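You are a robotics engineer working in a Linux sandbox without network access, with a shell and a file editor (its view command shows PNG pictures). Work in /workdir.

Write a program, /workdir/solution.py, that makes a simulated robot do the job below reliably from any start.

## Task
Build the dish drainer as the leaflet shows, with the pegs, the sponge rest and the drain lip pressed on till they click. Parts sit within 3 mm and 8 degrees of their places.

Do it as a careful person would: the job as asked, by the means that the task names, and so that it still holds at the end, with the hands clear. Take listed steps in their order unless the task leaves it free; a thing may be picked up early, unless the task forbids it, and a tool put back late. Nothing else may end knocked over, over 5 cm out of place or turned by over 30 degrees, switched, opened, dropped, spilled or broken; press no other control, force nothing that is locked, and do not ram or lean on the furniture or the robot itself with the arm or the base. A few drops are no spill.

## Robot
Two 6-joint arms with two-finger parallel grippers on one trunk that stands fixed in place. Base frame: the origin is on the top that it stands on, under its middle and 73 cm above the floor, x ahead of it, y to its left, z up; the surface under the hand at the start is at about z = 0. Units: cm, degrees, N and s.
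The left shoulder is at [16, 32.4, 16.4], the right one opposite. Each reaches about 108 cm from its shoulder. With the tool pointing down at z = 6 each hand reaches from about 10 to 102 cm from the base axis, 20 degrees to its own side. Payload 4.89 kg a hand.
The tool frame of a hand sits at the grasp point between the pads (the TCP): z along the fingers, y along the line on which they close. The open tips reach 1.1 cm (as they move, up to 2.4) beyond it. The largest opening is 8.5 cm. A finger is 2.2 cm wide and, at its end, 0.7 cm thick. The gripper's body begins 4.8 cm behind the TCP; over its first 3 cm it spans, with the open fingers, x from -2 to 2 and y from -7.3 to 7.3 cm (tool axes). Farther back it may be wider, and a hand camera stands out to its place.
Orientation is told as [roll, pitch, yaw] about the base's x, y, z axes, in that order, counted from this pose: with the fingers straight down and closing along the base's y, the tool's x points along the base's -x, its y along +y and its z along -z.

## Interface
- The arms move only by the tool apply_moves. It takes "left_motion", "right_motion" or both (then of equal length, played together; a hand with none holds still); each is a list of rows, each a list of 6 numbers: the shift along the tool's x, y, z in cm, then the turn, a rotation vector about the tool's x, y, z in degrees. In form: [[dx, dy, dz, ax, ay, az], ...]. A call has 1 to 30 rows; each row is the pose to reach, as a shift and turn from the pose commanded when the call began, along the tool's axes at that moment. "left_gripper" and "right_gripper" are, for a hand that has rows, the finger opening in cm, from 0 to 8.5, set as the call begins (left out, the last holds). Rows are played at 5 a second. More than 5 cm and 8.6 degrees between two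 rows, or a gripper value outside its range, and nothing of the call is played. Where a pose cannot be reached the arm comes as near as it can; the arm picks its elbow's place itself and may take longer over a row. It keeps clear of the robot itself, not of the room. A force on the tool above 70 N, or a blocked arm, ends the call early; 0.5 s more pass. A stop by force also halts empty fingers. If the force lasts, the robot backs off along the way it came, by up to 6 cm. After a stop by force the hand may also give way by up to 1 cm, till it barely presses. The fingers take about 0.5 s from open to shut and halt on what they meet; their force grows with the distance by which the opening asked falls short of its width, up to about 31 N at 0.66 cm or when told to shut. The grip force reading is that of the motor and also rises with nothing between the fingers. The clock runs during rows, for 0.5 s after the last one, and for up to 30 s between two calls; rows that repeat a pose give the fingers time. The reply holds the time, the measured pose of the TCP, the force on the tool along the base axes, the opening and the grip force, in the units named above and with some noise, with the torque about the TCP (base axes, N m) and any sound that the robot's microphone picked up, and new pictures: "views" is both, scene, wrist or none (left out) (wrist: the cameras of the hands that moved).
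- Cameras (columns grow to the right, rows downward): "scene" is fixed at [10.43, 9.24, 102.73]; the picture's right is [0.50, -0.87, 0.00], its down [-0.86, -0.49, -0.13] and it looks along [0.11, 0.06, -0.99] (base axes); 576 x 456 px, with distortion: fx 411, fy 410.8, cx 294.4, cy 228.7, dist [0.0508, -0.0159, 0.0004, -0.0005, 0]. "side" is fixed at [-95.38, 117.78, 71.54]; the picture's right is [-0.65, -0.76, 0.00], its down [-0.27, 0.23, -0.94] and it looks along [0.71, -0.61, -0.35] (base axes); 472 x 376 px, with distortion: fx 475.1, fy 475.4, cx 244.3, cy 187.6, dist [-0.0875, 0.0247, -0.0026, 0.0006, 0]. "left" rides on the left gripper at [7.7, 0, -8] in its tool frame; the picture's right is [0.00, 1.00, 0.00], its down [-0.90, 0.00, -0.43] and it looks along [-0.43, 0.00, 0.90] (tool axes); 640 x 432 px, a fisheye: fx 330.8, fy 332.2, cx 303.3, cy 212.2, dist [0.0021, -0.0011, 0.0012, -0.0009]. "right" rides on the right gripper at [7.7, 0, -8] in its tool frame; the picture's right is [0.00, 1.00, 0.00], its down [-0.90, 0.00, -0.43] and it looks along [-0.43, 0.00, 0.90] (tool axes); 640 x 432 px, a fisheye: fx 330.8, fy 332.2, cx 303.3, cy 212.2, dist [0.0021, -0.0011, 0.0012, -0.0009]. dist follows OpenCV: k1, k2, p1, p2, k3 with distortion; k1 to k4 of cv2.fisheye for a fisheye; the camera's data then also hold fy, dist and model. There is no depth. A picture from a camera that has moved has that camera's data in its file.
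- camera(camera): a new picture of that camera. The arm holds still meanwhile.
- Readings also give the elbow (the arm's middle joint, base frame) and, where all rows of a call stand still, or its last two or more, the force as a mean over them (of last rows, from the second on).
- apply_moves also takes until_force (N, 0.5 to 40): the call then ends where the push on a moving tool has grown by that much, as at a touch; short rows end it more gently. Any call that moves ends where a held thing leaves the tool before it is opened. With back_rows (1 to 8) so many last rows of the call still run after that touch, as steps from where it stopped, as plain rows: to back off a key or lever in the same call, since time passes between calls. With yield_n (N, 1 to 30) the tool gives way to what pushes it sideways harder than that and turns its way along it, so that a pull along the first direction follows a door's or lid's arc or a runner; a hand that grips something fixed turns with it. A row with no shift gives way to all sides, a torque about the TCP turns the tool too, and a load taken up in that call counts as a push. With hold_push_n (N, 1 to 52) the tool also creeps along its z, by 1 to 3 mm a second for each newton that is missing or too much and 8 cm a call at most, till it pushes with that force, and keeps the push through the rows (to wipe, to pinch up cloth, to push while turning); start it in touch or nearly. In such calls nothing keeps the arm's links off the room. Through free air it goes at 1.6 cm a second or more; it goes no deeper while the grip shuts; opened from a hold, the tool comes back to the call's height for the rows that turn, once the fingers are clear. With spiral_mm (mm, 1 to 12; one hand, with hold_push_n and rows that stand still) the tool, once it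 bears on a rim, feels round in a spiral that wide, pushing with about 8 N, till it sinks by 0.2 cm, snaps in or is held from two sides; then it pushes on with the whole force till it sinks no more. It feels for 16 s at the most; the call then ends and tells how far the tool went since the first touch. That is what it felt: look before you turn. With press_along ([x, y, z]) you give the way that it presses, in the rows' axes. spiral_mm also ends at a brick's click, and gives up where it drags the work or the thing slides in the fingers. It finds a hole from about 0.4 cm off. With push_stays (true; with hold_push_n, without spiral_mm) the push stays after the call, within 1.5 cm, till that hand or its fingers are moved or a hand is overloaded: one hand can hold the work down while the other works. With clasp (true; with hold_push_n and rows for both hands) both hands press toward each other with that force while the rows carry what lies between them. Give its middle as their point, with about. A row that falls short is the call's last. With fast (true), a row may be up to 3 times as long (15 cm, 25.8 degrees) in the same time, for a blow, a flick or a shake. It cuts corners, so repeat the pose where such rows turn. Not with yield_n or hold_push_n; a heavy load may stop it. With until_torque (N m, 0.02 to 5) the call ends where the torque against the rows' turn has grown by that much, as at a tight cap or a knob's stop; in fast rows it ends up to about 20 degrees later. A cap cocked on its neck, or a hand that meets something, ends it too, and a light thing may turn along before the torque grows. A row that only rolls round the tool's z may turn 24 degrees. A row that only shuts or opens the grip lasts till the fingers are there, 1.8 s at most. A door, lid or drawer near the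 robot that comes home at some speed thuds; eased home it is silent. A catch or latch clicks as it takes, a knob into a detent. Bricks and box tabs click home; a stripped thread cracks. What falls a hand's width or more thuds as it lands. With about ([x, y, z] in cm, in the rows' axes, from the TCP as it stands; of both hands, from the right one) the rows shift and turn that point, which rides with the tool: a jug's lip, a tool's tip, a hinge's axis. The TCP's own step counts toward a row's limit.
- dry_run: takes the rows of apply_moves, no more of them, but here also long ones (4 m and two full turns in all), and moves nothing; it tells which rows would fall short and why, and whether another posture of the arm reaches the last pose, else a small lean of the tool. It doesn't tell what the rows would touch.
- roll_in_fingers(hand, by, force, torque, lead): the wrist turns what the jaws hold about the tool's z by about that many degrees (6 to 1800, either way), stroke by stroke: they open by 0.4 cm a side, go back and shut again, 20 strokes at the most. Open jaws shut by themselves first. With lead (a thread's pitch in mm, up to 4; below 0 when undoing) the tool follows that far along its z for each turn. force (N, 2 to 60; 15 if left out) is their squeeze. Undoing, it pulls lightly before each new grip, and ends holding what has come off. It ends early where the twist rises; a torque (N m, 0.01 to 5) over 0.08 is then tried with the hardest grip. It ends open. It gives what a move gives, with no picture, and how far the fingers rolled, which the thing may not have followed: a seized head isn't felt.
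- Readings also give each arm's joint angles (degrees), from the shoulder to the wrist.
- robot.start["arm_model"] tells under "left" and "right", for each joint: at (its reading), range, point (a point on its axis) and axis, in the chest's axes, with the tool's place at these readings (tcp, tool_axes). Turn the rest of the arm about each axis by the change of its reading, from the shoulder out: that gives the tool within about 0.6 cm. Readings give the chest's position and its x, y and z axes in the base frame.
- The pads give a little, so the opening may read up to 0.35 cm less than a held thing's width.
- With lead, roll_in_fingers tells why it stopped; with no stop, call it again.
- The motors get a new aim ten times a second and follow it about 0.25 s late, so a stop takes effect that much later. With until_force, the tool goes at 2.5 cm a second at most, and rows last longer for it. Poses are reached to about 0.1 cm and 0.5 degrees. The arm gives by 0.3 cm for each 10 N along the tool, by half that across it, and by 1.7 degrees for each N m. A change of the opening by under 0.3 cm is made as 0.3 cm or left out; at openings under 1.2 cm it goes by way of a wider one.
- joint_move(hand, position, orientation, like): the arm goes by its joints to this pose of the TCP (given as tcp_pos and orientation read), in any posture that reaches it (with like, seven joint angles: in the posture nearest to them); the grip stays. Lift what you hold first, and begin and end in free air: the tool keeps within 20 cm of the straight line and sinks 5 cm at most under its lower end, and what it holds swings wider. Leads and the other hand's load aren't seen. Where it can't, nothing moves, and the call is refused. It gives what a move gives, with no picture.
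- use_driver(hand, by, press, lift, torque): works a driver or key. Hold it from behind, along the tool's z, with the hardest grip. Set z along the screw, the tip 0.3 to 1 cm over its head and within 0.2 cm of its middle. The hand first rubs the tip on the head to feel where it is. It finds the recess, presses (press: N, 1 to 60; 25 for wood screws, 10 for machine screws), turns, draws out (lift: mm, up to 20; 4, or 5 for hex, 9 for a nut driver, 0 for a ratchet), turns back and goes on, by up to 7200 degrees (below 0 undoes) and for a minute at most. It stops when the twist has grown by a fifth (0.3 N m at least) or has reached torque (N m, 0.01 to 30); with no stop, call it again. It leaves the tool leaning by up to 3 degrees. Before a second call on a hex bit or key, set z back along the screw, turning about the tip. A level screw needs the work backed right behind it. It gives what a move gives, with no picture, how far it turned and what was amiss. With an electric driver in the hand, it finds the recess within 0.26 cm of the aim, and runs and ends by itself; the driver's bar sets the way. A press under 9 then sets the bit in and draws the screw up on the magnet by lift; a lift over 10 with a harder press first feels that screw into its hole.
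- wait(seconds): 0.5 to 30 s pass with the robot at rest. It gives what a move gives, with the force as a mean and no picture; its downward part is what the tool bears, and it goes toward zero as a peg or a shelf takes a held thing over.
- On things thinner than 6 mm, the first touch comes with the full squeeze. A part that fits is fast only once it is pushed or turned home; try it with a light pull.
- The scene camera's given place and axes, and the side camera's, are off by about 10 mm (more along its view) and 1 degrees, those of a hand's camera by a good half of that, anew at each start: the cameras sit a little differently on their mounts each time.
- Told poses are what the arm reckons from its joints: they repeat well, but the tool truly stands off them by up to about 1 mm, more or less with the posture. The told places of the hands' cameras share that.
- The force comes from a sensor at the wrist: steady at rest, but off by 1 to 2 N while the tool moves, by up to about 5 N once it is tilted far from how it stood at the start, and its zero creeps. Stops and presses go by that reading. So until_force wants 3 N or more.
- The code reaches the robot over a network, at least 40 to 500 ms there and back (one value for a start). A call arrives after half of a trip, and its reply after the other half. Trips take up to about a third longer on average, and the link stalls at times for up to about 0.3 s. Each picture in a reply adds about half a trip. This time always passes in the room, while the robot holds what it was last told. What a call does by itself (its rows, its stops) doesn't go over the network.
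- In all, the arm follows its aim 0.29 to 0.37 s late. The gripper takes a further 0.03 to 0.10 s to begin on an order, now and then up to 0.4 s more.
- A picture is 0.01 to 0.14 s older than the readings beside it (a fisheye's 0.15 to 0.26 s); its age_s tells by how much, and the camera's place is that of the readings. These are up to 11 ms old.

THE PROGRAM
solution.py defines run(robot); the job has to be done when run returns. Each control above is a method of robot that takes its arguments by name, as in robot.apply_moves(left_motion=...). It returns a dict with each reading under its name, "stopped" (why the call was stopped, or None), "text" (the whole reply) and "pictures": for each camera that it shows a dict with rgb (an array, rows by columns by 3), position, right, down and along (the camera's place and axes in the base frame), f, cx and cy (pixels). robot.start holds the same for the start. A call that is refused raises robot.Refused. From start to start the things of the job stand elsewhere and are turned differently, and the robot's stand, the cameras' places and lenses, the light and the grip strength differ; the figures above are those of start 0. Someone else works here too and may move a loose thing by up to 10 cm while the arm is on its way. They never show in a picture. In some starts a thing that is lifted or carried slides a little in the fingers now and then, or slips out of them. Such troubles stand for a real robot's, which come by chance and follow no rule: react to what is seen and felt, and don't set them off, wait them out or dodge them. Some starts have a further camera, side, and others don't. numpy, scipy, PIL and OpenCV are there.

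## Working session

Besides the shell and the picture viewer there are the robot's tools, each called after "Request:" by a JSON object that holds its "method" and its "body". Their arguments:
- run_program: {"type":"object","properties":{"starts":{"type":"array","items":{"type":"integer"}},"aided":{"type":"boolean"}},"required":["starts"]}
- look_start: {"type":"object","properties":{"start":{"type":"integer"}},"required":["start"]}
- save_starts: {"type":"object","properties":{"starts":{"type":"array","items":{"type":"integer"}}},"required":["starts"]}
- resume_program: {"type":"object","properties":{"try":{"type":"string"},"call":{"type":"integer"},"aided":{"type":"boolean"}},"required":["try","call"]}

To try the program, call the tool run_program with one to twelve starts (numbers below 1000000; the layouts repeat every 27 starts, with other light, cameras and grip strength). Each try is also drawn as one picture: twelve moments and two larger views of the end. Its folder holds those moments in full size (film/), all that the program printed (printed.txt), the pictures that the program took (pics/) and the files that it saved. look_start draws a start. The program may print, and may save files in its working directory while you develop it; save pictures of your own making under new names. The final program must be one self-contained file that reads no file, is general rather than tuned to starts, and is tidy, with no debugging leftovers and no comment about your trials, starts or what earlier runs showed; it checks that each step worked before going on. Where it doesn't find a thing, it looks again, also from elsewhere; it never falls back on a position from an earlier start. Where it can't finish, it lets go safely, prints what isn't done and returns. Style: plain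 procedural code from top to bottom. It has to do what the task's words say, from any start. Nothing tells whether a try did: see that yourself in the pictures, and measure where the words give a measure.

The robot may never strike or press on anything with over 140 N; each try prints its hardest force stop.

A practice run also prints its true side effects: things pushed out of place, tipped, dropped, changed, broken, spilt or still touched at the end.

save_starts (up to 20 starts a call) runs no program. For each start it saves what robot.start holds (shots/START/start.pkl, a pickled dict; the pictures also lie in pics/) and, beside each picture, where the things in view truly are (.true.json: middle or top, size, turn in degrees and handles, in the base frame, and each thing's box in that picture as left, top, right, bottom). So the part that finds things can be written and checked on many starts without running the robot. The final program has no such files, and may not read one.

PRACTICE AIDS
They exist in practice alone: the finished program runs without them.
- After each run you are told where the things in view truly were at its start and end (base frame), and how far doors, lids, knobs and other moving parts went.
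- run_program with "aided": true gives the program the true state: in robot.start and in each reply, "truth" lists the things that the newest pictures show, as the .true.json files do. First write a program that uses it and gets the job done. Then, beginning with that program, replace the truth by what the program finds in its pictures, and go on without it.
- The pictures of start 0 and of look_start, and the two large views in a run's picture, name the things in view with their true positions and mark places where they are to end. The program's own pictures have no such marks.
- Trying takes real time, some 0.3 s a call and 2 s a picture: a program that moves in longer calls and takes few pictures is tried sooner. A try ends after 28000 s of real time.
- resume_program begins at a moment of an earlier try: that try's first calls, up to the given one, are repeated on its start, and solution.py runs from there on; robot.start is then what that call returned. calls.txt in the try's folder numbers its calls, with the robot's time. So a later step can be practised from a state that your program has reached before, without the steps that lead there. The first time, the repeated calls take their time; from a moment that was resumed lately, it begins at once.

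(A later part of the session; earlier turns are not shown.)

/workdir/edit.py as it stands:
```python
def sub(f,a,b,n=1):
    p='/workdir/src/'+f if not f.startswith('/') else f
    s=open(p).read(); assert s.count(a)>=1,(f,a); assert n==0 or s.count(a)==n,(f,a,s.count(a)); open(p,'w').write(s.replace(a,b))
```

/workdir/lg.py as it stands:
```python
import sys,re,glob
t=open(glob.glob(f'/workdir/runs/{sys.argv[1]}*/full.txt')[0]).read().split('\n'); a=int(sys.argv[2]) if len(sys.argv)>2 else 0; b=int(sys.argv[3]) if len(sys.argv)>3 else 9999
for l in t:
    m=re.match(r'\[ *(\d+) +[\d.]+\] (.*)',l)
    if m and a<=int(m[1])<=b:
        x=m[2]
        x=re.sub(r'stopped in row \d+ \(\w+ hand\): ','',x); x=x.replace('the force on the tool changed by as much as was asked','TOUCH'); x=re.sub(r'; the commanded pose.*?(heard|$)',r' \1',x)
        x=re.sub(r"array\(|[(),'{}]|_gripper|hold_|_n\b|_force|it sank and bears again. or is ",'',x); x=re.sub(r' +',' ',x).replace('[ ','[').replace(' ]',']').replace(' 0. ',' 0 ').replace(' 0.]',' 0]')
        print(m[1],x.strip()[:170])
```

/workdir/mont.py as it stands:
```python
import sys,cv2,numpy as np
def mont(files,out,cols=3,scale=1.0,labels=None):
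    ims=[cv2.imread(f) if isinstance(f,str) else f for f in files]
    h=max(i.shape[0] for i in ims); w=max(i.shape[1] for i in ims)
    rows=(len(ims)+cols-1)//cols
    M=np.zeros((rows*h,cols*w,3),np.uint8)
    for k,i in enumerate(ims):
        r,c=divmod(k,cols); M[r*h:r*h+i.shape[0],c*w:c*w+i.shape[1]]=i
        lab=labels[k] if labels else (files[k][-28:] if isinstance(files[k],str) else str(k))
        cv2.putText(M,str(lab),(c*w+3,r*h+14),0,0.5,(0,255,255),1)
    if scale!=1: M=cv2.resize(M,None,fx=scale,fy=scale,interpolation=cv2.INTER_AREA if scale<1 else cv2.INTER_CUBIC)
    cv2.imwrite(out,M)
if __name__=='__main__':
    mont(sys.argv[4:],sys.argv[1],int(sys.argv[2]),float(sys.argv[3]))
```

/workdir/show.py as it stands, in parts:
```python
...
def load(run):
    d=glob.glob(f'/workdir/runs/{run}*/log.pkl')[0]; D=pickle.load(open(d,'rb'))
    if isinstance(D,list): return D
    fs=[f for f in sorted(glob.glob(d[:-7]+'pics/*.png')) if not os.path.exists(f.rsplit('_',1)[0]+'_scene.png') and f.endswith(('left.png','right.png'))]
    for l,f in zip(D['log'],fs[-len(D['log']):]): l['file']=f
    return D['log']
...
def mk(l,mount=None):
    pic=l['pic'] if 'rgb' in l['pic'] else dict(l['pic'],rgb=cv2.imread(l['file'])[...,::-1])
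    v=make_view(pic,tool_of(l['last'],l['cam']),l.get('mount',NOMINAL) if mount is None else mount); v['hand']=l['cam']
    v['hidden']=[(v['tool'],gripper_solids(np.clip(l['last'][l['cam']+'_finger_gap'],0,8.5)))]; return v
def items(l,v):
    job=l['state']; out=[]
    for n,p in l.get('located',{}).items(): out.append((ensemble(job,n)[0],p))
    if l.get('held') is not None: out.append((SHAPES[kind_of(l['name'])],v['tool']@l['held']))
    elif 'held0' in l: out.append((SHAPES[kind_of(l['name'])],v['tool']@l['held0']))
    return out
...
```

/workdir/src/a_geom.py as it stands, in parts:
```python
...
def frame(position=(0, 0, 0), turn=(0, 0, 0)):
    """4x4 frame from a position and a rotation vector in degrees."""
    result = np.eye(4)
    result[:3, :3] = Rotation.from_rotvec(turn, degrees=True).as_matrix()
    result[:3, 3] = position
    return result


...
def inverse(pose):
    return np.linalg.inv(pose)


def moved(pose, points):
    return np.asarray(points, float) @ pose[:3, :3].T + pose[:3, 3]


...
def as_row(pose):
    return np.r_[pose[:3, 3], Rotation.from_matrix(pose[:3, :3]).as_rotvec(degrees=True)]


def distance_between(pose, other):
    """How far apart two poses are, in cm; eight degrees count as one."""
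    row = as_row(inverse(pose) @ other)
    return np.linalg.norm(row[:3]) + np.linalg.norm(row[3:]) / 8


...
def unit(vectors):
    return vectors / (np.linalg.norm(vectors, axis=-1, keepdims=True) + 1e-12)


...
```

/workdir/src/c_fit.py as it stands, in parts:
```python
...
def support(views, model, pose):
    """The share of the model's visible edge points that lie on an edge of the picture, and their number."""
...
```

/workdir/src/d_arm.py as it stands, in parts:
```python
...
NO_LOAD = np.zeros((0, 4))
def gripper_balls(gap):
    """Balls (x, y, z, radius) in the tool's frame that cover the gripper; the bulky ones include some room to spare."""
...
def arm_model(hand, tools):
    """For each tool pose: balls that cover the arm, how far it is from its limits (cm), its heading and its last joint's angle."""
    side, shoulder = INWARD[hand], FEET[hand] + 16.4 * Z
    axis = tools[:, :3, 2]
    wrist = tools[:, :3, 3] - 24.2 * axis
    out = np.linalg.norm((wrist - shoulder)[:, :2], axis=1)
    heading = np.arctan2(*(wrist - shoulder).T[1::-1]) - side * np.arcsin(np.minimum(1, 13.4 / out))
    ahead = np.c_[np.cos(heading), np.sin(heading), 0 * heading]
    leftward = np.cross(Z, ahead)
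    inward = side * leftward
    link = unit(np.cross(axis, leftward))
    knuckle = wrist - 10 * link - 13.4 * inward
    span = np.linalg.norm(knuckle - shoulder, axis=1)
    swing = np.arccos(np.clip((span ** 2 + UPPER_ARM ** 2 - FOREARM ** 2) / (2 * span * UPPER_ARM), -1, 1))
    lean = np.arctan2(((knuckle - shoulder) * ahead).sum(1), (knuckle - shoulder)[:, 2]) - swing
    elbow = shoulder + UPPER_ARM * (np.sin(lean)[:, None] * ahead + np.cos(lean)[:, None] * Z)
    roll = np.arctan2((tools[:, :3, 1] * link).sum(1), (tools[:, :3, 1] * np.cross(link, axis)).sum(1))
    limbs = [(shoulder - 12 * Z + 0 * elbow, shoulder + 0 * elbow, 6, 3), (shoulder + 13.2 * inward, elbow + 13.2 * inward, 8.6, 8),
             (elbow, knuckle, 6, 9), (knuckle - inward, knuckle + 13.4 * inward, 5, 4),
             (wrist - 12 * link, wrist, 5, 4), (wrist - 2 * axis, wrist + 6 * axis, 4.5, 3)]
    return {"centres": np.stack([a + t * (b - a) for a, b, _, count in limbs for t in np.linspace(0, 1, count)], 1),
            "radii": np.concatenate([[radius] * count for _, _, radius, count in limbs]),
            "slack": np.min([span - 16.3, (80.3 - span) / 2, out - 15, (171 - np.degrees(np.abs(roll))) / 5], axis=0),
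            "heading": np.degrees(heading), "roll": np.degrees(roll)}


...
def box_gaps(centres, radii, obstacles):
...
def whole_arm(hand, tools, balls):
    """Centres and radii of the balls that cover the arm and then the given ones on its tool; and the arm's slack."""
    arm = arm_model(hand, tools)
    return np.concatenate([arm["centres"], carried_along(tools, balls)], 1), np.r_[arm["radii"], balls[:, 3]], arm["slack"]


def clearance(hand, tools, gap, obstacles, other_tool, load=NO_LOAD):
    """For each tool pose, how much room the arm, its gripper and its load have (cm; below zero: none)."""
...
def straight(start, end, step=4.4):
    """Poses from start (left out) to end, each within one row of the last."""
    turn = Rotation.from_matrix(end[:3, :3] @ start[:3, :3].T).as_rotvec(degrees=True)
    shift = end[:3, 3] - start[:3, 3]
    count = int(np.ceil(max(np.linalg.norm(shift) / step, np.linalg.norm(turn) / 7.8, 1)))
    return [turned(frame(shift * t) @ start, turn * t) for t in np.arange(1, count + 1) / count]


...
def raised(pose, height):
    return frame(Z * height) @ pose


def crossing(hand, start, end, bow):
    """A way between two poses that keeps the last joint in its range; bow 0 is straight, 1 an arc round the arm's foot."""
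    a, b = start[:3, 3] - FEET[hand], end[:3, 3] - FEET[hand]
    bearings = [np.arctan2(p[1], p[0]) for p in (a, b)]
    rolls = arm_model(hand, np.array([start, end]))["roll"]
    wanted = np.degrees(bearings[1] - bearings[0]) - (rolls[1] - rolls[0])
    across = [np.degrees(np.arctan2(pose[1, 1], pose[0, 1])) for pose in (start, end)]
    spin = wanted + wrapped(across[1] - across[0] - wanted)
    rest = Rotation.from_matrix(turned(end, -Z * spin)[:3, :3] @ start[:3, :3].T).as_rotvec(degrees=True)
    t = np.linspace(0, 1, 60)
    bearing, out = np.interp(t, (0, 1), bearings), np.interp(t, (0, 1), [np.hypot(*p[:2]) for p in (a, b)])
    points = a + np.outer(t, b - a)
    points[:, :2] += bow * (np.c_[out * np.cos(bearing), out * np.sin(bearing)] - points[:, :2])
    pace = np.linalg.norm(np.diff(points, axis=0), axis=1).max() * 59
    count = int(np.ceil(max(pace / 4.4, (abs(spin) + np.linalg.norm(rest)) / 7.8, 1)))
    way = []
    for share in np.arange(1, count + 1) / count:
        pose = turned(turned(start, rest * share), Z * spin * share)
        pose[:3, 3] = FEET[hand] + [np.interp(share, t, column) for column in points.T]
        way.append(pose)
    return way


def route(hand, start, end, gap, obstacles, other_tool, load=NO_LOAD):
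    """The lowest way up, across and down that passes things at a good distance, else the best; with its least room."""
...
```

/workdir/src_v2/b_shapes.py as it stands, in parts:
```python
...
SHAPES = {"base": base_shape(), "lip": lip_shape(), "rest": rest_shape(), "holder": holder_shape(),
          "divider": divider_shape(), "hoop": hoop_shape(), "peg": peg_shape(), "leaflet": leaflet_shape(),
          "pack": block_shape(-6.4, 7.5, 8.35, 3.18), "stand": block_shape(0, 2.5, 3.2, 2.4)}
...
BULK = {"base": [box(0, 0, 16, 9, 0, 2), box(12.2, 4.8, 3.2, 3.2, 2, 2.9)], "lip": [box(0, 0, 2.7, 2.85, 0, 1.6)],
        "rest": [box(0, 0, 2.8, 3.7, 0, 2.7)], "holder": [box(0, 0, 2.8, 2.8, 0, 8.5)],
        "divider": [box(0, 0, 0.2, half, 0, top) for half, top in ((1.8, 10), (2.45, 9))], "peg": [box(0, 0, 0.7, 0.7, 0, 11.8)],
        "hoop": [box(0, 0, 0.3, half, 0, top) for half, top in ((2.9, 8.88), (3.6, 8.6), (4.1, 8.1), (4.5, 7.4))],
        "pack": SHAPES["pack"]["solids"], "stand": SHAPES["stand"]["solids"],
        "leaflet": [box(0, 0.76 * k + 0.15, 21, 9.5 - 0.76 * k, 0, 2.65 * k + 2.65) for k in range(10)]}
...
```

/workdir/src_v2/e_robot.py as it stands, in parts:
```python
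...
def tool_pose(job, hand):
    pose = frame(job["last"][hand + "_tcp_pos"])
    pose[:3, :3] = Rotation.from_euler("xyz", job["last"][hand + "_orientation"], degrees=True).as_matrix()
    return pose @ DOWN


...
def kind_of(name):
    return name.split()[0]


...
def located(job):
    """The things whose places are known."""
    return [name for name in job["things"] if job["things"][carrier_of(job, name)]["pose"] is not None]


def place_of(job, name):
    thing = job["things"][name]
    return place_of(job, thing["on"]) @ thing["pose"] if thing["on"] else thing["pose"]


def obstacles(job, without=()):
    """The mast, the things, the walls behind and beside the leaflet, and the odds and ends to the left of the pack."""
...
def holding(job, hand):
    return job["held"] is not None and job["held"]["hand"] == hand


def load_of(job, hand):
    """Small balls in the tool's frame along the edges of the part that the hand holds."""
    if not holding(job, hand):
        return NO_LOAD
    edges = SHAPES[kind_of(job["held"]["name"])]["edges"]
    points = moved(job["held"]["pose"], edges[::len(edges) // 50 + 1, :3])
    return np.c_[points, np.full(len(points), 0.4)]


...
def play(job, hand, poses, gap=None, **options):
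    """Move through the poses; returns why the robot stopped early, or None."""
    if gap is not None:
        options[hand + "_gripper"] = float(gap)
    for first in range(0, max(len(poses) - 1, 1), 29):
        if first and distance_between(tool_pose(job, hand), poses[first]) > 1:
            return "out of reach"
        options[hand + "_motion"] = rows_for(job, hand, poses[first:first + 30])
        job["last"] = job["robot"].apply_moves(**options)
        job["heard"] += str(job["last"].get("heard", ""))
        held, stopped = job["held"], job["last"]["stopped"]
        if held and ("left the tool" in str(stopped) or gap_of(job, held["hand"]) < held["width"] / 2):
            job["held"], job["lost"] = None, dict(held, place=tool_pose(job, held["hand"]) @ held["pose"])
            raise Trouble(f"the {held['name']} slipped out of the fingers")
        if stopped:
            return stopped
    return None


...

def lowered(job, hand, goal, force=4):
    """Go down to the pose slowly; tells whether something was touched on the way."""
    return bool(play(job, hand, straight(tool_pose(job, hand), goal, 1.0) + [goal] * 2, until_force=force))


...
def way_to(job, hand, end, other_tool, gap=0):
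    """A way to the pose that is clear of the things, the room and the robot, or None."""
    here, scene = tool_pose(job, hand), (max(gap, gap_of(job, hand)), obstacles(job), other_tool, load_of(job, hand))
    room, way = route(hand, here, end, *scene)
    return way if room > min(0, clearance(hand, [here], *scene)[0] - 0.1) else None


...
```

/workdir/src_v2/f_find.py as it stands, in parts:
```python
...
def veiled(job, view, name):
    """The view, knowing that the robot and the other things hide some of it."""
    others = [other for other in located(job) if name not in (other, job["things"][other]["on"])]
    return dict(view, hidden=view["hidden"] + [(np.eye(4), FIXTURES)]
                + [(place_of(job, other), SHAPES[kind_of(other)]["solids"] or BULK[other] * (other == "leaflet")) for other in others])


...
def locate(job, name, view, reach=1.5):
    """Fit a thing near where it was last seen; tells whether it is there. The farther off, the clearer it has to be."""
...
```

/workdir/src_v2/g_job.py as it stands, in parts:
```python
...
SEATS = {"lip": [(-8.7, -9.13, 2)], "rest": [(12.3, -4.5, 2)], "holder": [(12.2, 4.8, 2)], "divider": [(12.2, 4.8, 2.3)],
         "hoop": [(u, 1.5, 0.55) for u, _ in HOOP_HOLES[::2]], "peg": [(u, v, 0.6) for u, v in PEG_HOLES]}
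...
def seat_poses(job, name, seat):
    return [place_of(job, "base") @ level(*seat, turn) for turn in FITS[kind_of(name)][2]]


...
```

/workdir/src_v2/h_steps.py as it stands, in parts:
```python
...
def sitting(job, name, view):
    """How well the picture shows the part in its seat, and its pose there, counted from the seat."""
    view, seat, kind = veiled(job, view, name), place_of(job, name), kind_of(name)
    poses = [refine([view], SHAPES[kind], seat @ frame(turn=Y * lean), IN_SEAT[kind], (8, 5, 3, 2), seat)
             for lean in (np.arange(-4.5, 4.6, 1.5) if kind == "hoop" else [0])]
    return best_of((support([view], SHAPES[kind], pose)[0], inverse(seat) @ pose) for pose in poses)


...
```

```bash
cd /workdir; cat t19.py t18.py t20.py t21.py drop_tail.py; python lg.py 021_start20 | tail -25
```

```text
from show import *
run=sys.argv[1]
D=pickle.load(open(glob.glob(f'runs/{run}/log.pkl')[0],'rb')); c,name,job=D['states'][0]
job['last']=[l for l in D['log'] if l['call']<=c][-1]['last']
p=next(shifting_plans(job,name,SEATS[name][0])); h=p['hand']; end=raised(place_of(job,name)@p['pose'],HOVER)
room,way=route(h,tool_pose(job,h),end,p['open'],obstacles(job),p['parked'])
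balls=gripper_balls(p['open']); C,R,S=whole_arm(h,np.array(way),balls); hp=slice(-len(balls)-3,None)
A=arm_model(h,np.array(way))
for k,w in enumerate(way): print(w[:3,3].round(1),'slack %.1f obst %.1f self %.1f roll %.0f'%(S[k],box_gaps(C[[k],3:],R[3:],obstacles(job))[0],ball_gaps(C[[k],hp],R[hp],C[[k],:11],R[:11])[0],A['roll'][k]))
from show import *
run=sys.argv[1]
D=pickle.load(open(glob.glob(f'runs/{run}/log.pkl')[0],'rb')); c,name,job=D['states'][0]
job['last']=[l for l in D['log'] if l['call']<=c][-1]['last']
print({k:np.r_[v['pose'][:2,3],yaw_of(v['pose'])].round(1).tolist() for k,v in job['things'].items() if not v['on']})
for h in HANDS: print(h,heading_of(job,h),free_headings(job,h,.5),[round(arm_model(h,p[None])['heading'][0]) for p in parking_poses(job,h)], tool_pose(job,h)[:3,3])
t0=time.time()
for label,gen in (('seat',plans(job,name,place_of(job,name),seat_poses(job,name,SEATS[name][0]),grips(GRIPS[name],20))),('shift',shifting_plans(job,name,SEATS[name][0]))):
  for p in islice(gen,14):
    h=p['hand']; end=raised(place_of(job,name)@p['pose'],HOVER)
    print(label,h,p['lean'],p['width'],'park',round(arm_model(other_hand(h),p['parked'][None])['heading'][0]),p['target'][:2,3],'aside',bool(way_to(job,other_hand(h),p['parked'],tool_pose(job,h))),'way %.1f'%route(h,tool_pose(job,h),end,p['open'],obstacles(job),p['parked'])[0],'%.0fs'%(time.time()-t0))
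from show import *
def cases(run):
    out={}
    for l in load(run):
        if 'drop' in l: out.setdefault(l['drop'],[]).append(l)
    return out
if __name__=='__main__':
    ims=[];tags=[]
    for run in sys.argv[1:]:
        for n,ls in cases(run).items():
            if kind_of(n) in('hoop','peg','divider'):
                l=ls[min(1,len(ls)-1)]; im=cv2.imread(l['file'])[40:340,130:490]; ims.append(cv2.resize((255*(im/255.)**.75).astype(np.uint8),(240,200),interpolation=cv2.INTER_AREA)); tags.append(run[9:]+' '+n)
    mont(ims,'v/a.png',5,1,tags)
from t20 import *
exec(open('src/f_fallen.py.new').read())
def errs(kind,pose,T):
    m=moved(pose,dict(lip=(0,0,.8),rest=(0,0,1.4),holder=(0,0,4.3),divider=(0,0,5.1),hoop=(0,0,4.45),peg=(0,0,5.9))[kind])
    c=[t for t in T if t['name'].endswith(kind)]
    if not c: return 99,0
    t=min(c,key=lambda t:np.linalg.norm(t['centre']-m)); return np.linalg.norm(t['centre']-m), t['tilt']
if __name__=='__main__':
  for run in sys.argv[1:]:
    known={}; out=[]
    for n,ls in cases(run).items():
        job=ls[0]['state']; job['things'].update(known); T=[t for l in ls for t in l['truth']]; t0=time.time()
        R=hunt(job,n,[mk(l) for l in ls],ls[0]['place'][:3,3])
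        k=kind_of(n); best=max(R,key=lambda r:r[0]*(1 if k=='hoop' else r[1]))
        e=errs(k,best[2],T)
        if e[0]<1: known[n]={'on':None,'pose':best[2]}
        print(run[9:],n,'%.0fs'%(time.time()-t0),'best %.2f %.2f err %.2f tilt %.0f/%d |'%(best[0],best[1],e[0],tilt_of(best[2]),e[1]),' '.join('%.0f/%.0f%s'%(100*r[0],100*r[1],'*' if errs(k,r[2],T)[0]<.5 else '') for r in R),flush=True)
        out.append((n,best[2]))
    pickle.dump(out,open(f'v/{run}.pkl','wb'))

def build(job):
    rng = np.random.default_rng(int(abs(place_of(job, "base")[0, 3]) * 1000)); DEV["drops"] = []
    for name in ["lip", "rest", "holder", "divider", "hoop 1", "peg 1", "hoop 2", "peg 2", "hoop 3", "peg 3"]:
        DEV["part"] = name; P("=====", name)
        try:
            spot = SEATS[kind_of(name)][int(name[-1]) if name[-1].isdigit() else 0]
            plan = seating_plan(job, name, spot)
            if not plan: continue
            hand = plan["hand"]; pick(job, name, plan)
            way = way_to(job, hand, raised(plan["target"], FITS[kind_of(name)][0] + 1.5) @ inverse(job["held"]["pose"]), tool_pose(job, other_hand(hand)))
            k = rng.integers(1, len(way) - 1); play(job, hand, way[:k])
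            held, job["held"] = job["held"], None
            play(job, hand, way[k:k + 4], plan["open"] + 1 if plan["open"] < 7 else 8.5)
            place = tool_pose(job, hand) @ held["pose"]
            rise(job, hand, 6)
            views = look_around(job, hand, place[:3, 3] * (1, 1, 0), 32, (-70, 0, 70))
            for v in views: v["entry"].update(drop=name, place=place)
            T = [t for t in job["last"].get("truth", []) if t["name"].endswith(kind_of(name))]
            P("DROPPED", name, flat(place), len(views), [(t["centre"], t["yaw"], t["tilt"]) for t in T if t["tilt"] > 5 or len(T) == 1])
        except Trouble: rise(job, hand, 6)
40 locate rest True [38.69 -17.6 0 63.66 0] moved [-0.21 0.11 0.52] sup 0.60 124
42 r until: 6 p [38.73 -17.57 4.19] F [-1.7 0.0 1.5] gap 7.13 | TOUCH
42 TROUBLE rest in pick the rest is not between the fingers
43 ===== holder
45 pick holder left lean 0 w 5.6 cost 3.2
47 locate holder True [17.69 -10.84 0 24.64 0] moved [0.02 0.06 0.01] sup 0.65 177
49 l until: 6 p [17.69 -10.85 8.31] F [-0.89 0.28 -0.17] gap 7.13 |
50 locate holder True [17.71 -10.89 0 24.76 0] moved [-0. -0.06 0.12] sup 0.61 177
51 l left: 0.0 p [17.68 -10.86 8.36] F [-0.66 0.6 0.34] gap 5.61 |
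61 DROPPED holder [39.52 14.36 6.33 0.3 0.32] 3 [[28.6 1.7 6.3] -77.0 0]
61 ===== divider
63 pick divider right lean 0 w 0.4 cost 1.0
65 locate stand True [29.15 -29.16 0 123.85 0] moved [-0.06 0.08 1.36] sup 0.73 122
67 r until: 6 p [29.18 -29.2 11.21] F [-0.02 -0.93 -0.28] gap 1.95 |
68 locate stand True [29.14 -29.18 0 122.94 0] moved [-0.01 0.02 -0.91] sup 0.79 129
69 r right: 0.0 p [29.18 -29.2 11.21] F [-0.28 -0.87 -0.18] gap 0.4 |
72 r right: 2.9 p [36.57 2.59 22.82] F [0.0 -0.1 0.0] gap 2.87 | heard thud
79 DROPPED divider [36.58 2.56 12.01 165.2 0.1] 3 [[28.6 -8.8 0.2] -143.0 90]
79 ===== hoop 1
82 pick hoop 1 left lean 10 w 0.6 cost 2.6
85 locate pack True [30.4 28.48 0 -86.69 0] moved [0.07 0.03 0.26] sup 0.59 496
87 l until: 6 p [21.4 33.37 10.56] F [-0.67 0.28 0.65] gap 2.05 |
88 locate pack True [30.41 28.49 0 -86.66 0] moved [-0. 0 0.03] sup 0.55 413
89 l left: 0.0 p [21.4 33.37 10.57] F [-0.88 0.28 1.04] gap 0.59 |
90 END cpu 109
```

```bash
cd /workdir; cat show.py | head -40; cat > t22.py <<'EOF'
from show import *
D=pickle.load(open(glob.glob('runs/021_start20/log.pkl')[0],'rb')); l=D['log'][-1]; job=l['state']; job['last']=l['last']
name='hoop 1'; hand='left'; tool=tool_pose(job,hand); src=place_of(job,name)
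job['held']=dict(hand=hand,name=name,pose=inverse(tool)@src,width=.6); job['things'][name]={'on':None,'pose':None}
here=raised(tool,4.68); print(as_row(here)); other=tool_pose(job,'right'); print(other[:3,3])
for t in seat_poses(job,name,SEATS['hoop'][1]):
    end=raised(t,2.95)@inverse(job['held']['pose'])
    sc=(.6,obstacles(job),other,load_of(job,hand))
    print('ends',clearance(hand,[here,end],*sc))
    room,way=route(hand,here,end,*sc); print(room); print(clearance(hand,way,*sc).round(1)); print(np.array(way)[:,2,3].round(0))
    A=arm_model(hand,np.array(way)); print(A['slack'].round(1),A['heading'].round(0))
    balls=np.r_[gripper_balls(.6),sc[3]]; C,R,S=whole_arm(hand,np.array(way),balls)
    for n in located(job): 
        g=box_gaps(C[:,3:],R[3:],[(place_of(job,n),BULK[kind_of(n)])]).min()
        if g<.5: print(n,g,place_of(job,n)[:3,3])
    print('room',box_gaps(C[:,3:],R[3:],obstacles(job)[:1]).min())
EOF
python t22.py
```

```text
import sys
from dev import *
def load(run):
    d=glob.glob(f'/workdir/runs/{run}*/log.pkl')[0]; D=pickle.load(open(d,'rb'))
    if isinstance(D,list): return D
    fs=[f for f in sorted(glob.glob(d[:-7]+'pics/*.png')) if not os.path.exists(f.rsplit('_',1)[0]+'_scene.png') and f.endswith(('left.png','right.png'))]
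    for l,f in zip(D['log'],fs[-len(D['log']):]): l['file']=f
    return D['log']
def tool_of(last,h):
    T=frame(last[h+'_tcp_pos']); T[:3,:3]=Rotation.from_euler('xyz',last[h+'_orientation'],degrees=True).as_matrix(); return T@DOWN
NOMINAL=frame((7.7,0,-8)); NOMINAL[:3,:3]=unit(np.array([[0,1,0],[-.9023,0,-.4311],[-.4311,0,.9023]])).T
def mk(l,mount=None):
    pic=l['pic'] if 'rgb' in l['pic'] else dict(l['pic'],rgb=cv2.imread(l['file'])[...,::-1])
    v=make_view(pic,tool_of(l['last'],l['cam']),l.get('mount',NOMINAL) if mount is None else mount); v['hand']=l['cam']
    v['hidden']=[(v['tool'],gripper_solids(np.clip(l['last'][l['cam']+'_finger_gap'],0,8.5)))]; return v
def items(l,v):
    job=l['state']; out=[]
    for n,p in l.get('located',{}).items(): out.append((ensemble(job,n)[0],p))
    if l.get('held') is not None: out.append((SHAPES[kind_of(l['name'])],v['tool']@l['held']))
    elif 'held0' in l: out.append((SHAPES[kind_of(l['name'])],v['tool']@l['held0']))
    return out
if __name__=='__main__':
    L=load(sys.argv[1])
    if len(sys.argv)==2:
        print('; '.join(f"{l['call']} {l['tag']}" for l in L)); sys.exit()
    calls=eval(sys.argv[2]); cols=int(sys.argv[3]); mode=sys.argv[4] if len(sys.argv)>4 else 'full'
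    S=[l for l in L if l['call'] in calls]; ims=[]
    for l in S:
        v=mk(l); size=1200//cols
        if mode=='full': ims.append(draw(v,items(l,v),size=size,full=True))
        elif mode=='fit': ims.append(draw(v,items(l,v)[-1:],size=size,pad=35))
        else:
            x0,y0,x1,y1=eval(mode); ims.append(cv2.resize((255*(cv2.imread(l['file'])[y0:y1,x0:x1]/255.)**.7).astype(np.uint8),None,fx=size/(x1-x0),fy=size/(x1-x0),interpolation=cv2.INTER_CUBIC))
    mont(ims,'v/a.png',cols,1,[f"{l['call']} {l['tag']}" for l in S])
[ 21.4    33.37   15.24  178.76    5.333 -15.473]
[ 29.4  -36.21  56.  ]
ends [0.193 1.1  ]
-0.8126104689104725
[-0.8 -0.8 -0.8 -0.1  0.7  1.6  2.4  3.3  3.4  3.4  3.5  3.5  3.4  3.4  3.4  3.4  3.4  3.6  3.4  3.4  3.5  3.5  3.4  3.5  3.9  4.7  5.5  6.1  6.2  6.2  6.2  6.3  6.4
  6.5  6.6  6.8  7.1  7.5  7.5  6.5  4.3  1.1  1.1]
[19. 23. 23. 23. 23. 23. 23. 23. 23. 23. 23. 23. 23. 23. 23. 23. 23. 23. 23. 23. 23. 23. 23. 23. 23. 23. 23. 23. 23. 23. 23. 23. 23. 23. 23. 23. 23. 23. 23. 20. 17. 14.
 14.]
[ 0.7  0.7  0.7  1.5  2.3  3.1  3.9  4.8  5.7  6.6  7.5  8.5  9.4  9.5  9.7  9.8  9.9 10.  10.  10.1 10.1 10.1 10.  10.  10.  10.  10.  10.1 10.1 10.3 10.5 10.7 11.
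 11.4 11.9 12.4 13.  13.7 13.7 13.7 11.5  9.   9. ] [ 16.  16.  16.  12.   8.   5.   1.  -2.  -6.  -9. -12. -15. -18. -20. -23. -25. -27. -29. -31. -33. -34. -35. -36. -37. -38. -38. -39. -39. -39. -39. -39. -39. -39.
 -39. -39. -40. -40. -40. -40. -40. -40. -40. -40.]
room 9.881567641212472
ends [0.193 1.1  ]
-0.8126104689104725
[-0.8 -0.8 -0.8  0.1  0.7  0.8  0.9  1.2  1.6  2.   2.6  3.3  4.   4.8  5.7  5.7  5.7  4.3  1.1  1.1]
[19. 23. 23. 23. 23. 23. 23. 23. 23. 23. 23. 23. 23. 23. 23. 23. 20. 17. 14. 14.]
[0.7 0.7 0.7 0.7 0.7 0.8 0.9 1.2 1.6 2.  2.6 3.3 4.  4.8 5.7 5.7 5.7 5.7 5.7 5.7] [ 16.  16.  16.   8.   1.  -7. -14. -20. -26. -31. -36. -41. -45. -48. -52. -52. -52. -52. -52. -52.]
room 9.682376262924025
```

```bash
cd /workdir; cp -r src src_v3; cat edit.py; cat dev.py | head -30; cat > t23.py <<'EOF'
# sitting() on filled and empty seats, from logged views
from show import *
import collections
R=collections.defaultdict(list)
for run in sys.argv[1:]:
    L=load(run); final=L[-1]['state']['things']
    for l in L:
        job=l['state']
        if not l['tag'].startswith(('assemble','insert/align','align')) and 'align' not in l['tag']: continue
        v=mk(l); v['hidden']=v['hidden']+([(v['tool']@job['held']['pose'],SHAPES[kind_of(job['held']['name'])]['solids'])] if job['held'] else [])
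        if not locate(job,'base',v): continue
        for n,t in final.items():
            if t['on']!='base' or (job['held'] and job['held']['name']==n): continue
            was=job['things'][n]; there=was['on']=='base'
            if not there and kind_of(n)=='divider' and job['things']['holder']['on']!='base': continue
            if RANDOM.random()>(.5 if n[-1] not in '1234' else .15): continue
            job['things'][n]=t
            f,p=sitting(job,n,v); cnt=support([veiled(job,v,n)],SHAPES[kind_of(n)],place_of(job,n)@p)[1]
            job['things'][n]=was
            if cnt>25: R[kind_of(n),there].append((f,distance_between(np.eye(4),p)))
for k in sorted(R):
    a=np.array(R[k]); print(k,len(a),'fit',np.percentile(a[:,0],[0,5,25,50,75,95,100]).round(2),'dev',np.percentile(a[:,1],[50,95,100]).round(2))
EOF
time python t23.py 019_start3 019_start13 019_start14 019_start15 019_start18
```

```text
def sub(f,a,b,n=1):
    p='/workdir/src/'+f if not f.startswith('/') else f
    s=open(p).read(); assert s.count(a)>=1,(f,a); assert n==0 or s.count(a)==n,(f,a,s.count(a)); open(p,'w').write(s.replace(a,b))
import os
os.environ['OMP_NUM_THREADS']='1'; os.environ['OPENBLAS_NUM_THREADS']='1'
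import pickle,glob,time,sys
for f in sorted(glob.glob('/workdir/src/*.py')): exec(compile(open(f).read(),f,'exec'))
from mont import mont
from lay import layout
np.set_printoptions(precision=3,suppress=True,linewidth=170)
def draw(view,items,pad=25,size=400,gam=.75,full=False):
    P=[outline(view,m,p)[1] for m,p in items]; px=np.concatenate(P) if P else np.zeros((0,2))
    if full or not len(px): lo=np.zeros(2,int); hi=np.array([640,432])
    else: lo=np.maximum(px.min(0)-pad,0).astype(int); hi=np.minimum(px.max(0)+pad,(640,432)).astype(int)
    im=view['image'][lo[1]:hi[1],lo[0]:hi[0],::-1]
    scale=size/max(im.shape[:2])
    im=cv2.resize((255*(im/255.)**gam).astype(np.uint8),None,fx=scale,fy=scale,interpolation=cv2.INTER_CUBIC)
    for k,px in enumerate(P):
        for q in (px-lo+.5)*scale-.5: cv2.circle(im,(int(q[0]*16),int(q[1]*16)),11,[(255,0,255),(0,255,0),(255,255,0),(0,0,255)][k%4],-1,cv2.LINE_AA,4)
    return im
NAMES={'base':'drainer base','lip':'drain lip','rest':'sponge rest','holder':'cutlery holder','stand':'slotted block','divider':'cutlery divider','pack':'packing block','leaflet':'drainer leaflet','hoop':'plate hoop','peg':'bottle peg'}
def true_pose(s,n):
    T=layout(s%27)
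    if n=='pack':
        pg=np.mean([t['centre'] for t in T['bottle peg']],0); y=T['plate hoop'][0]['yaw']; hp=np.mean([t['centre'] for t in T['plate hoop']],0)
        P=level(pg[0],pg[1],0,y); return P if (P[:3,1]@(pg-hp))>0 else P@level(0,0,0,180)
    t=T[NAMES[n if n!='stand' else 'divider']][0]; return level(t['centre'][0],t['centre'][1],0,t['yaw'])
('divider', False) 2 fit [0.17 0.18 0.2  0.22 0.25 0.27 0.27] dev [0.14 0.16 0.16]
('divider', True) 30 fit [0.25 0.29 0.52 0.62 0.68 0.74 0.77] dev [0.07 0.23 0.46]
('holder', False) 14 fit [0.09 0.1  0.17 0.32 0.39 0.56 0.66] dev [0.3  0.77 0.79]
('holder', True) 99 fit [0.02 0.47 0.6  0.66 0.71 0.8  0.87] dev [0.21 0.81 0.99]
('hoop', False) 42 fit [0.07 0.08 0.09 0.12 0.15 0.22 0.27] dev [0.38 0.75 0.94]
('hoop', True) 65 fit [0.4  0.46 0.63 0.71 0.77 0.83 0.85] dev [0.07 0.29 0.43]
('lip', True) 90 fit [0.05 0.61 0.69 0.81 0.87 0.91 0.94] dev [0.17 0.29 0.35]
('peg', False) 75 fit [0.04 0.05 0.08 0.1  0.13 0.2  0.36] dev [0.11 0.43 0.62]
('peg', True) 15 fit [0.4  0.43 0.67 0.77 0.8  0.83 0.83] dev [0.16 0.22 0.22]
('rest', False) 6 fit [0.09 0.09 0.11 0.12 0.14 0.15 0.15] dev [0.26 0.73 0.84]
('rest', True) 96 fit [0.01 0.47 0.61 0.69 0.77 0.88 0.92] dev [0.25 0.51 0.87]
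real	1m35.637s
user	1m35.254s
sys	0m0.190s
```

```bash
cd /workdir; cat > e3.py <<'EOF'
from edit import sub
# ---- arm
sub('d_arm.py','''            "slack": np.min([span - 16.3, (80.3 - span) / 2, out - 15, (171 - np.degrees(np.abs(roll))) / 5], axis=0),''',
'''            "slack": np.min([span - 16.3, (80.3 - span) / 2, out - 15, (171 - np.degrees(np.abs(roll))) / 5,
                             20 * (0.92 - np.abs((axis * leftward).sum(1)))], axis=0),''')
sub('d_arm.py','''def crossing(hand''','''def backed(tool, distance):
    """The tool pose drawn back as straight up as the plane of its pads allows."""
    return frame(distance * unit(Z - tool[2, 1] * tool[:3, 1])) @ tool


def crossing(hand''')
# ---- robot
sub('e_robot.py','''def load_of(job, hand):
    """Small balls in the tool's frame along the edges of the part that the hand holds."""
    if not holding(job, hand):
        return NO_LOAD
    edges = SHAPES[kind_of(job["held"]["name"])]["edges"]
    points = moved(job["held"]["pose"], edges[::len(edges) // 50 + 1, :3])
    return np.c_[points, np.full(len(points), 0.4)]
''','''def part_balls(name, pose):
    """Small balls along the edges of a part."""
    edges = SHAPES[kind_of(name)]["edges"]
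    points = moved(pose, edges[::len(edges) // 50 + 1, :3])
    return np.c_[points, np.full(len(points), 0.4)]


def load_of(job, hand):
    return part_balls(job["held"]["name"], job["held"]["pose"]) if holding(job, hand) else NO_LOAD
''')
sub('e_robot.py','''            job["held"], job["lost"] = None, dict(held, place=tool_pose(job, held["hand"]) @ held["pose"])
''','''            trail = [start, poses[first] if first else start, tool_pose(job, held["hand"])]
            job["held"], job["trail"] = None, [(pose @ held["pose"])[:3, 3] for pose in trail]
''') if 0 else None
sub('e_robot.py','''def lowered(job, hand, goal, force=4):
    """Go down to the pose slowly; tells whether something was touched on the way."""
    return bool(play(job, hand, straight(tool_pose(job, hand), goal, 1.0) + [goal] * 2, until_force=force))
''','''def lowered(job, hand, goal, force=4, step=0.25):
    """Go down to the pose slowly; tells whether something was touched on the way."""
    return bool(play(job, hand, straight(tool_pose(job, hand), goal, step) + [goal] * 2, until_force=force))
''')
sub('e_robot.py','''    return way if room > min(0, clearance(hand, [here], *scene)[0] - 0.1) else None''','''    return way if room > min(0, clearance(hand, [here], *scene)[0]) - 0.15 else None''')
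EOF
python e3.py; grep -n "left the tool" -r runs/0*/full.txt | cut -c1-330 | head
```

```text
runs/019_start3/full.txt:52:[ 92  288.5]     r {} p [21.63, -21.87, 16.7] F [-0.3, 0.4, -0.1] gap 0.0 | stopped in row 9 (right hand): the held thing left the tool; the commanded pose is now the measured one  
```

```bash
cd /workdir; cat o1.txt o2.txt | cut -c1-190; for s in 5 6 19 20; do grep DROPPED runs/021_start$s/full.txt | cut -c1-150; done
```

```text
5 rest 22s best 0.91 0.91 err 1.08 tilt 175/0 | 91/91 63/88 68/89 75/88 73/88 90/91 52/88* 47/56 39/53 76/91*
5 holder 25s best 0.48 0.80 err 0.55 tilt 8/0 | 42/55 54/53 47/55 48/80 31/48 41/44 47/54 46/83 56/53 41/54
5 divider 23s best 0.78 0.96 err 0.04 tilt 111/112 | 78/96* 37/11 76/96* 42/8 33/14 37/48 51/7 44/55 35/5 38/11
5 hoop 1 22s best 0.40 -0.20 err 14.49 tilt 110/0 | 21/-2 39/1 40/0 28/0 37/-10 40/-20 37/-2 36/5 34/-2 32/-15
5 peg 1 9s best 0.82 0.67 err 0.09 tilt 107/106 | 76/47* 75/47* 52/73 76/47* 50/69 34/23 31/69 44/0 38/46 82/67*
5 hoop 2 22s best 0.41 -0.25 err 14.65 tilt 102/0 | 39/41 40/40 37/43 39/-19 41/-25 39/-18 37/43 34/-17 26/27 36/-19
5 peg 2 9s best 0.86 0.81 err 0.08 tilt 0/0 | 83/78* 48/32 82/79* 46/29 86/81* 47/38 48/83 46/46 85/81* 83/81*
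5 hoop 3 21s best 0.62 0.10 err 0.22 tilt 76/76 | 62/10* 62/10* 32/26 31/44 42/2 62/10* 38/26 34/26 62/10* 33/44
5 peg 3 9s best 0.83 0.86 err 0.13 tilt 1/0 | 76/64* 53/25 77/64* 54/79 74/63* 38/20 38/20 47/19 38/30 83/86*
20 holder 21s best 0.78 0.93 err 0.09 tilt 0/0 | 78/93* 78/93* 23/53 25/56 77/93* 38/70 31/70 28/57 33/69 31/46
20 divider 21s best 0.88 0.96 err 0.17 tilt 90/90 | 58/59 87/95* 45/67 48/67 51/66 65/93* 81/95* 40/36 39/63 88/96*
6 lip 38s best 0.84 0.82 err 0.04 tilt 33/33 | 84/82* 40/72 53/71 30/68* 46/70 44/68* 49/84* 32/72* 44/72* 41/73*
6 rest 25s best 0.86 0.93 err 1.03 tilt 175/0 | 66/91* 68/93* 64/91* 83/92 69/92* 69/92* 86/93 58/90* 49/89* 69/92
6 holder 23s best 0.37 0.85 err 0.43 tilt 141/21 | 35/65 36/52 29/63 31/66 31/55 37/85* 35/77 33/70 21/38 26/78
6 divider 22s best 0.63 0.59 err 2.35 tilt 59/93 | 50/63 48/54 45/58 50/66 38/52 63/59 48/64 41/57 44/56 47/50
6 hoop 1 22s best 0.67 0.09 err 0.12 tilt 90/90 | 66/9* 66/9* 66/8* 67/9* 66/9* 63/9* 67/9* 67/9* 48/3 62/6*
6 peg 1 9s best 0.79 0.54 err 0.15 tilt 111/111 | 79/54* 78/54* 50/61 57/55 77/54* 51/-2 21/0 53/-9* 31/0 51/0
6 hoop 2 21s best 0.67 0.16 err 0.15 tilt 89/90 | 60/16* 59/16* 67/16* 61/16* 62/17 38/8 58/17* 65/15* 46/2 56/17*
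6 peg 2 9s best 0.66 0.76 err 0.12 tilt 87/89 | 62/74* 52/30 55/26 64/76* 66/76* 65/76* 51/35 30/-5 52/34 37/8
6 hoop 3 21s best 0.80 0.05 err 0.15 tilt 95/94 | 80/5* 80/6* 80/5* 44/-0 48/10 41/7 47/3 74/13* 38/7 49/21
6 peg 3 10s best 0.74 0.66 err 0.14 tilt 96/96 | 73/65* 72/67* 74/66* 45/64 38/25 46/59 41/32 34/17 36/57 58/53
[ 66  226.2] DROPPED rest [ 11.15 -21.05   6.38  34.77   0.19] 3 [([10.2, -28.6, 1.4], 49.0, 0)]
[ 84  269.1] DROPPED holder [ 33.27 -20.39   6.43  54.3    0.2 ] 3 [([36.1, -22.8, 4.3], 129.0, 0)]
[102  311.8] DROPPED divider [ 20.54 -25.89  11.91 142.9    0.51] 3 [([24.7, -33.3, 2.1], 105.0, 112)]
[121  357.1] DROPPED hoop 1 [  30.2    24.86   15.99 -120.6     0.22] 3 []
[138  395.5] DROPPED peg 1 [  26.56    1.14    3.51 -168.3     0.  ] 3 [([34.0, 5.1, 2.3], 141.0, 106)]
[155  431.2] DROPPED hoop 2 [  29.32   19.66   16.21 -128.7     0.6 ] 3 []
[172  468.5] DROPPED peg 2 [  31.44   19.04   16.06 -128.7     0.22] 3 [([34.0, 5.1, 2.3], 141.0, 106)]
[189  504.3] DROPPED hoop 3 [  28.03   12.34   13.17 -144.3     0.22] 3 [([38.4, 20.4, 2.4], 132.0, 76)]
[206  542.8] DROPPED peg 3 [  24.75    8.37   16.02 -175.2     0.14] 3 [([34.0, 5.1, 2.3], 141.0, 106)]
[ 56  228.4] DROPPED lip [ 18.66  -4.43   4.36 -12.33   0.28] 3 [([18.5, -5.3, 2.3], -14.0, 33)]
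[ 74  273.1] DROPPED rest [ 37.25 -17.45  12.32 130.4    0.14] 3 [([34.7, -26.9, 1.4], 111.0, 0)]
[ 91  310.2] DROPPED holder [41.83  1.17  6.36 -5.4   0.14] 3 [([41.7, -14.5, 5.0], 115.0, 21)]
[108  350.3] DROPPED divider [ 33.08 -12.38  12.04  98.4    0.22] 3 [([22.1, -17.6, 2.6], -109.0, 93)]
[129  408.8] DROPPED hoop 1 [  21.9    20.29   13.14 -148.5     0.2 ] 3 [([25.1, 25.1, 3.5], 26.0, 90)]
[146  449.9] DROPPED peg 1 [  32.52   26.56   16.16 -118.8     0.51] 3 [([33.7, 37.0, 2.7], -66.0, 111)]
[164  497.8] DROPPED hoop 2 [  23.11   18.27   13.   -148.5     0.36] 3 [([25.1, 25.1, 3.5], 33.0, 90), ([22.1, 27.6, 6.3], -97.0, 54)]
[181  539.5] DROPPED peg 2 [  34.93   11.55   16.04 -148.      0.31] 3 [([33.7, 37.0, 2.7], -66.0, 111), ([30.2, 17.0, 0.7], 130.0, 89)]
[198  578.6] DROPPED hoop 3 [  22.94   25.53   16.13 -111.72    0.22] 3 [([25.1, 25.1, 3.5], 19.0, 90), ([22.5, 27.5, 3.8], 61.0, 94), ([19.4, 22.2, 4
[215  619.6] DROPPED peg 3 [  32.56   11.45   16.06 -148.6     0.2 ] 3 [([33.7, 37.0, 2.7], -66.0, 111), ([30.2, 17.0, 0.7], 129.0, 89), ([37.8, 18.7,
[ 56  214.4] DROPPED lip [22.01 -9.61  6.29 45.4   0.22] 3 [([17.3, -14.6, 0.8], 10.0, 0)]
[ 74  255.2] DROPPED rest [26.98 16.07  4.4  76.2   0.14] 3 [([35.3, 7.6, 1.4], 107.0, 0)]
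[ 91  293.2] DROPPED holder [32.81 -8.16  6.34 73.5   0.14] 3 [([39.1, -19.2, 4.3], 163.0, 0)]
[111  347.2] DROPPED divider [  17.88   18.2    12.06 -103.7     0.32] 3 [([19.0, 23.6, 2.1], -104.0, 113)]
[128  388.8] DROPPED hoop 1 [  15.69   -4.55    3.52 -103.3     0.1 ] 3 [([14.0, -9.1, 2.4], 76.0, 97)]
[145  430.3] DROPPED peg 1 [ 23.6    4.63  11.79 166.2    0.14] 3 []
[162  471.7] DROPPED hoop 2 [  16.61   -1.18    9.81 -103.8     0.22] 3 [([14.0, -9.1, 2.4], 76.0, 97), ([21.5, 11.1, 2.8], -77.0, 85)]
[179  512.0] DROPPED peg 2 [  33.37   28.66   16.09 -135.1     0.41] 3 [([31.1, 4.6, 1.7], 6.0, 99), ([53.1, 39.5, 0.7], -17.0, 89)]
[196  552.4] DROPPED hoop 3 [  20.07    9.48   13.02 -106.      0.36] 3 [([14.0, -9.1, 2.4], 76.0, 97), ([21.5, 11.1, 2.8], -77.0, 85), ([22.9, 25.7, 
[213  592.8] DROPPED peg 3 [  26.74   12.93   16.02 -156.5     0.  ] 3 [([31.1, 4.6, 1.7], 5.0, 99), ([53.1, 39.5, 0.7], -17.0, 89), ([39.4, 16.4, 0.7
[ 61  232.6] DROPPED holder [39.52 14.36  6.33  0.3   0.32] 3 [([28.6, 1.7, 6.3], -77.0, 0)]
[ 79  278.7] DROPPED divider [ 36.58   2.56  12.01 165.2    0.1 ] 3 [([28.6, -8.8, 0.2], -143.0, 90)]
```

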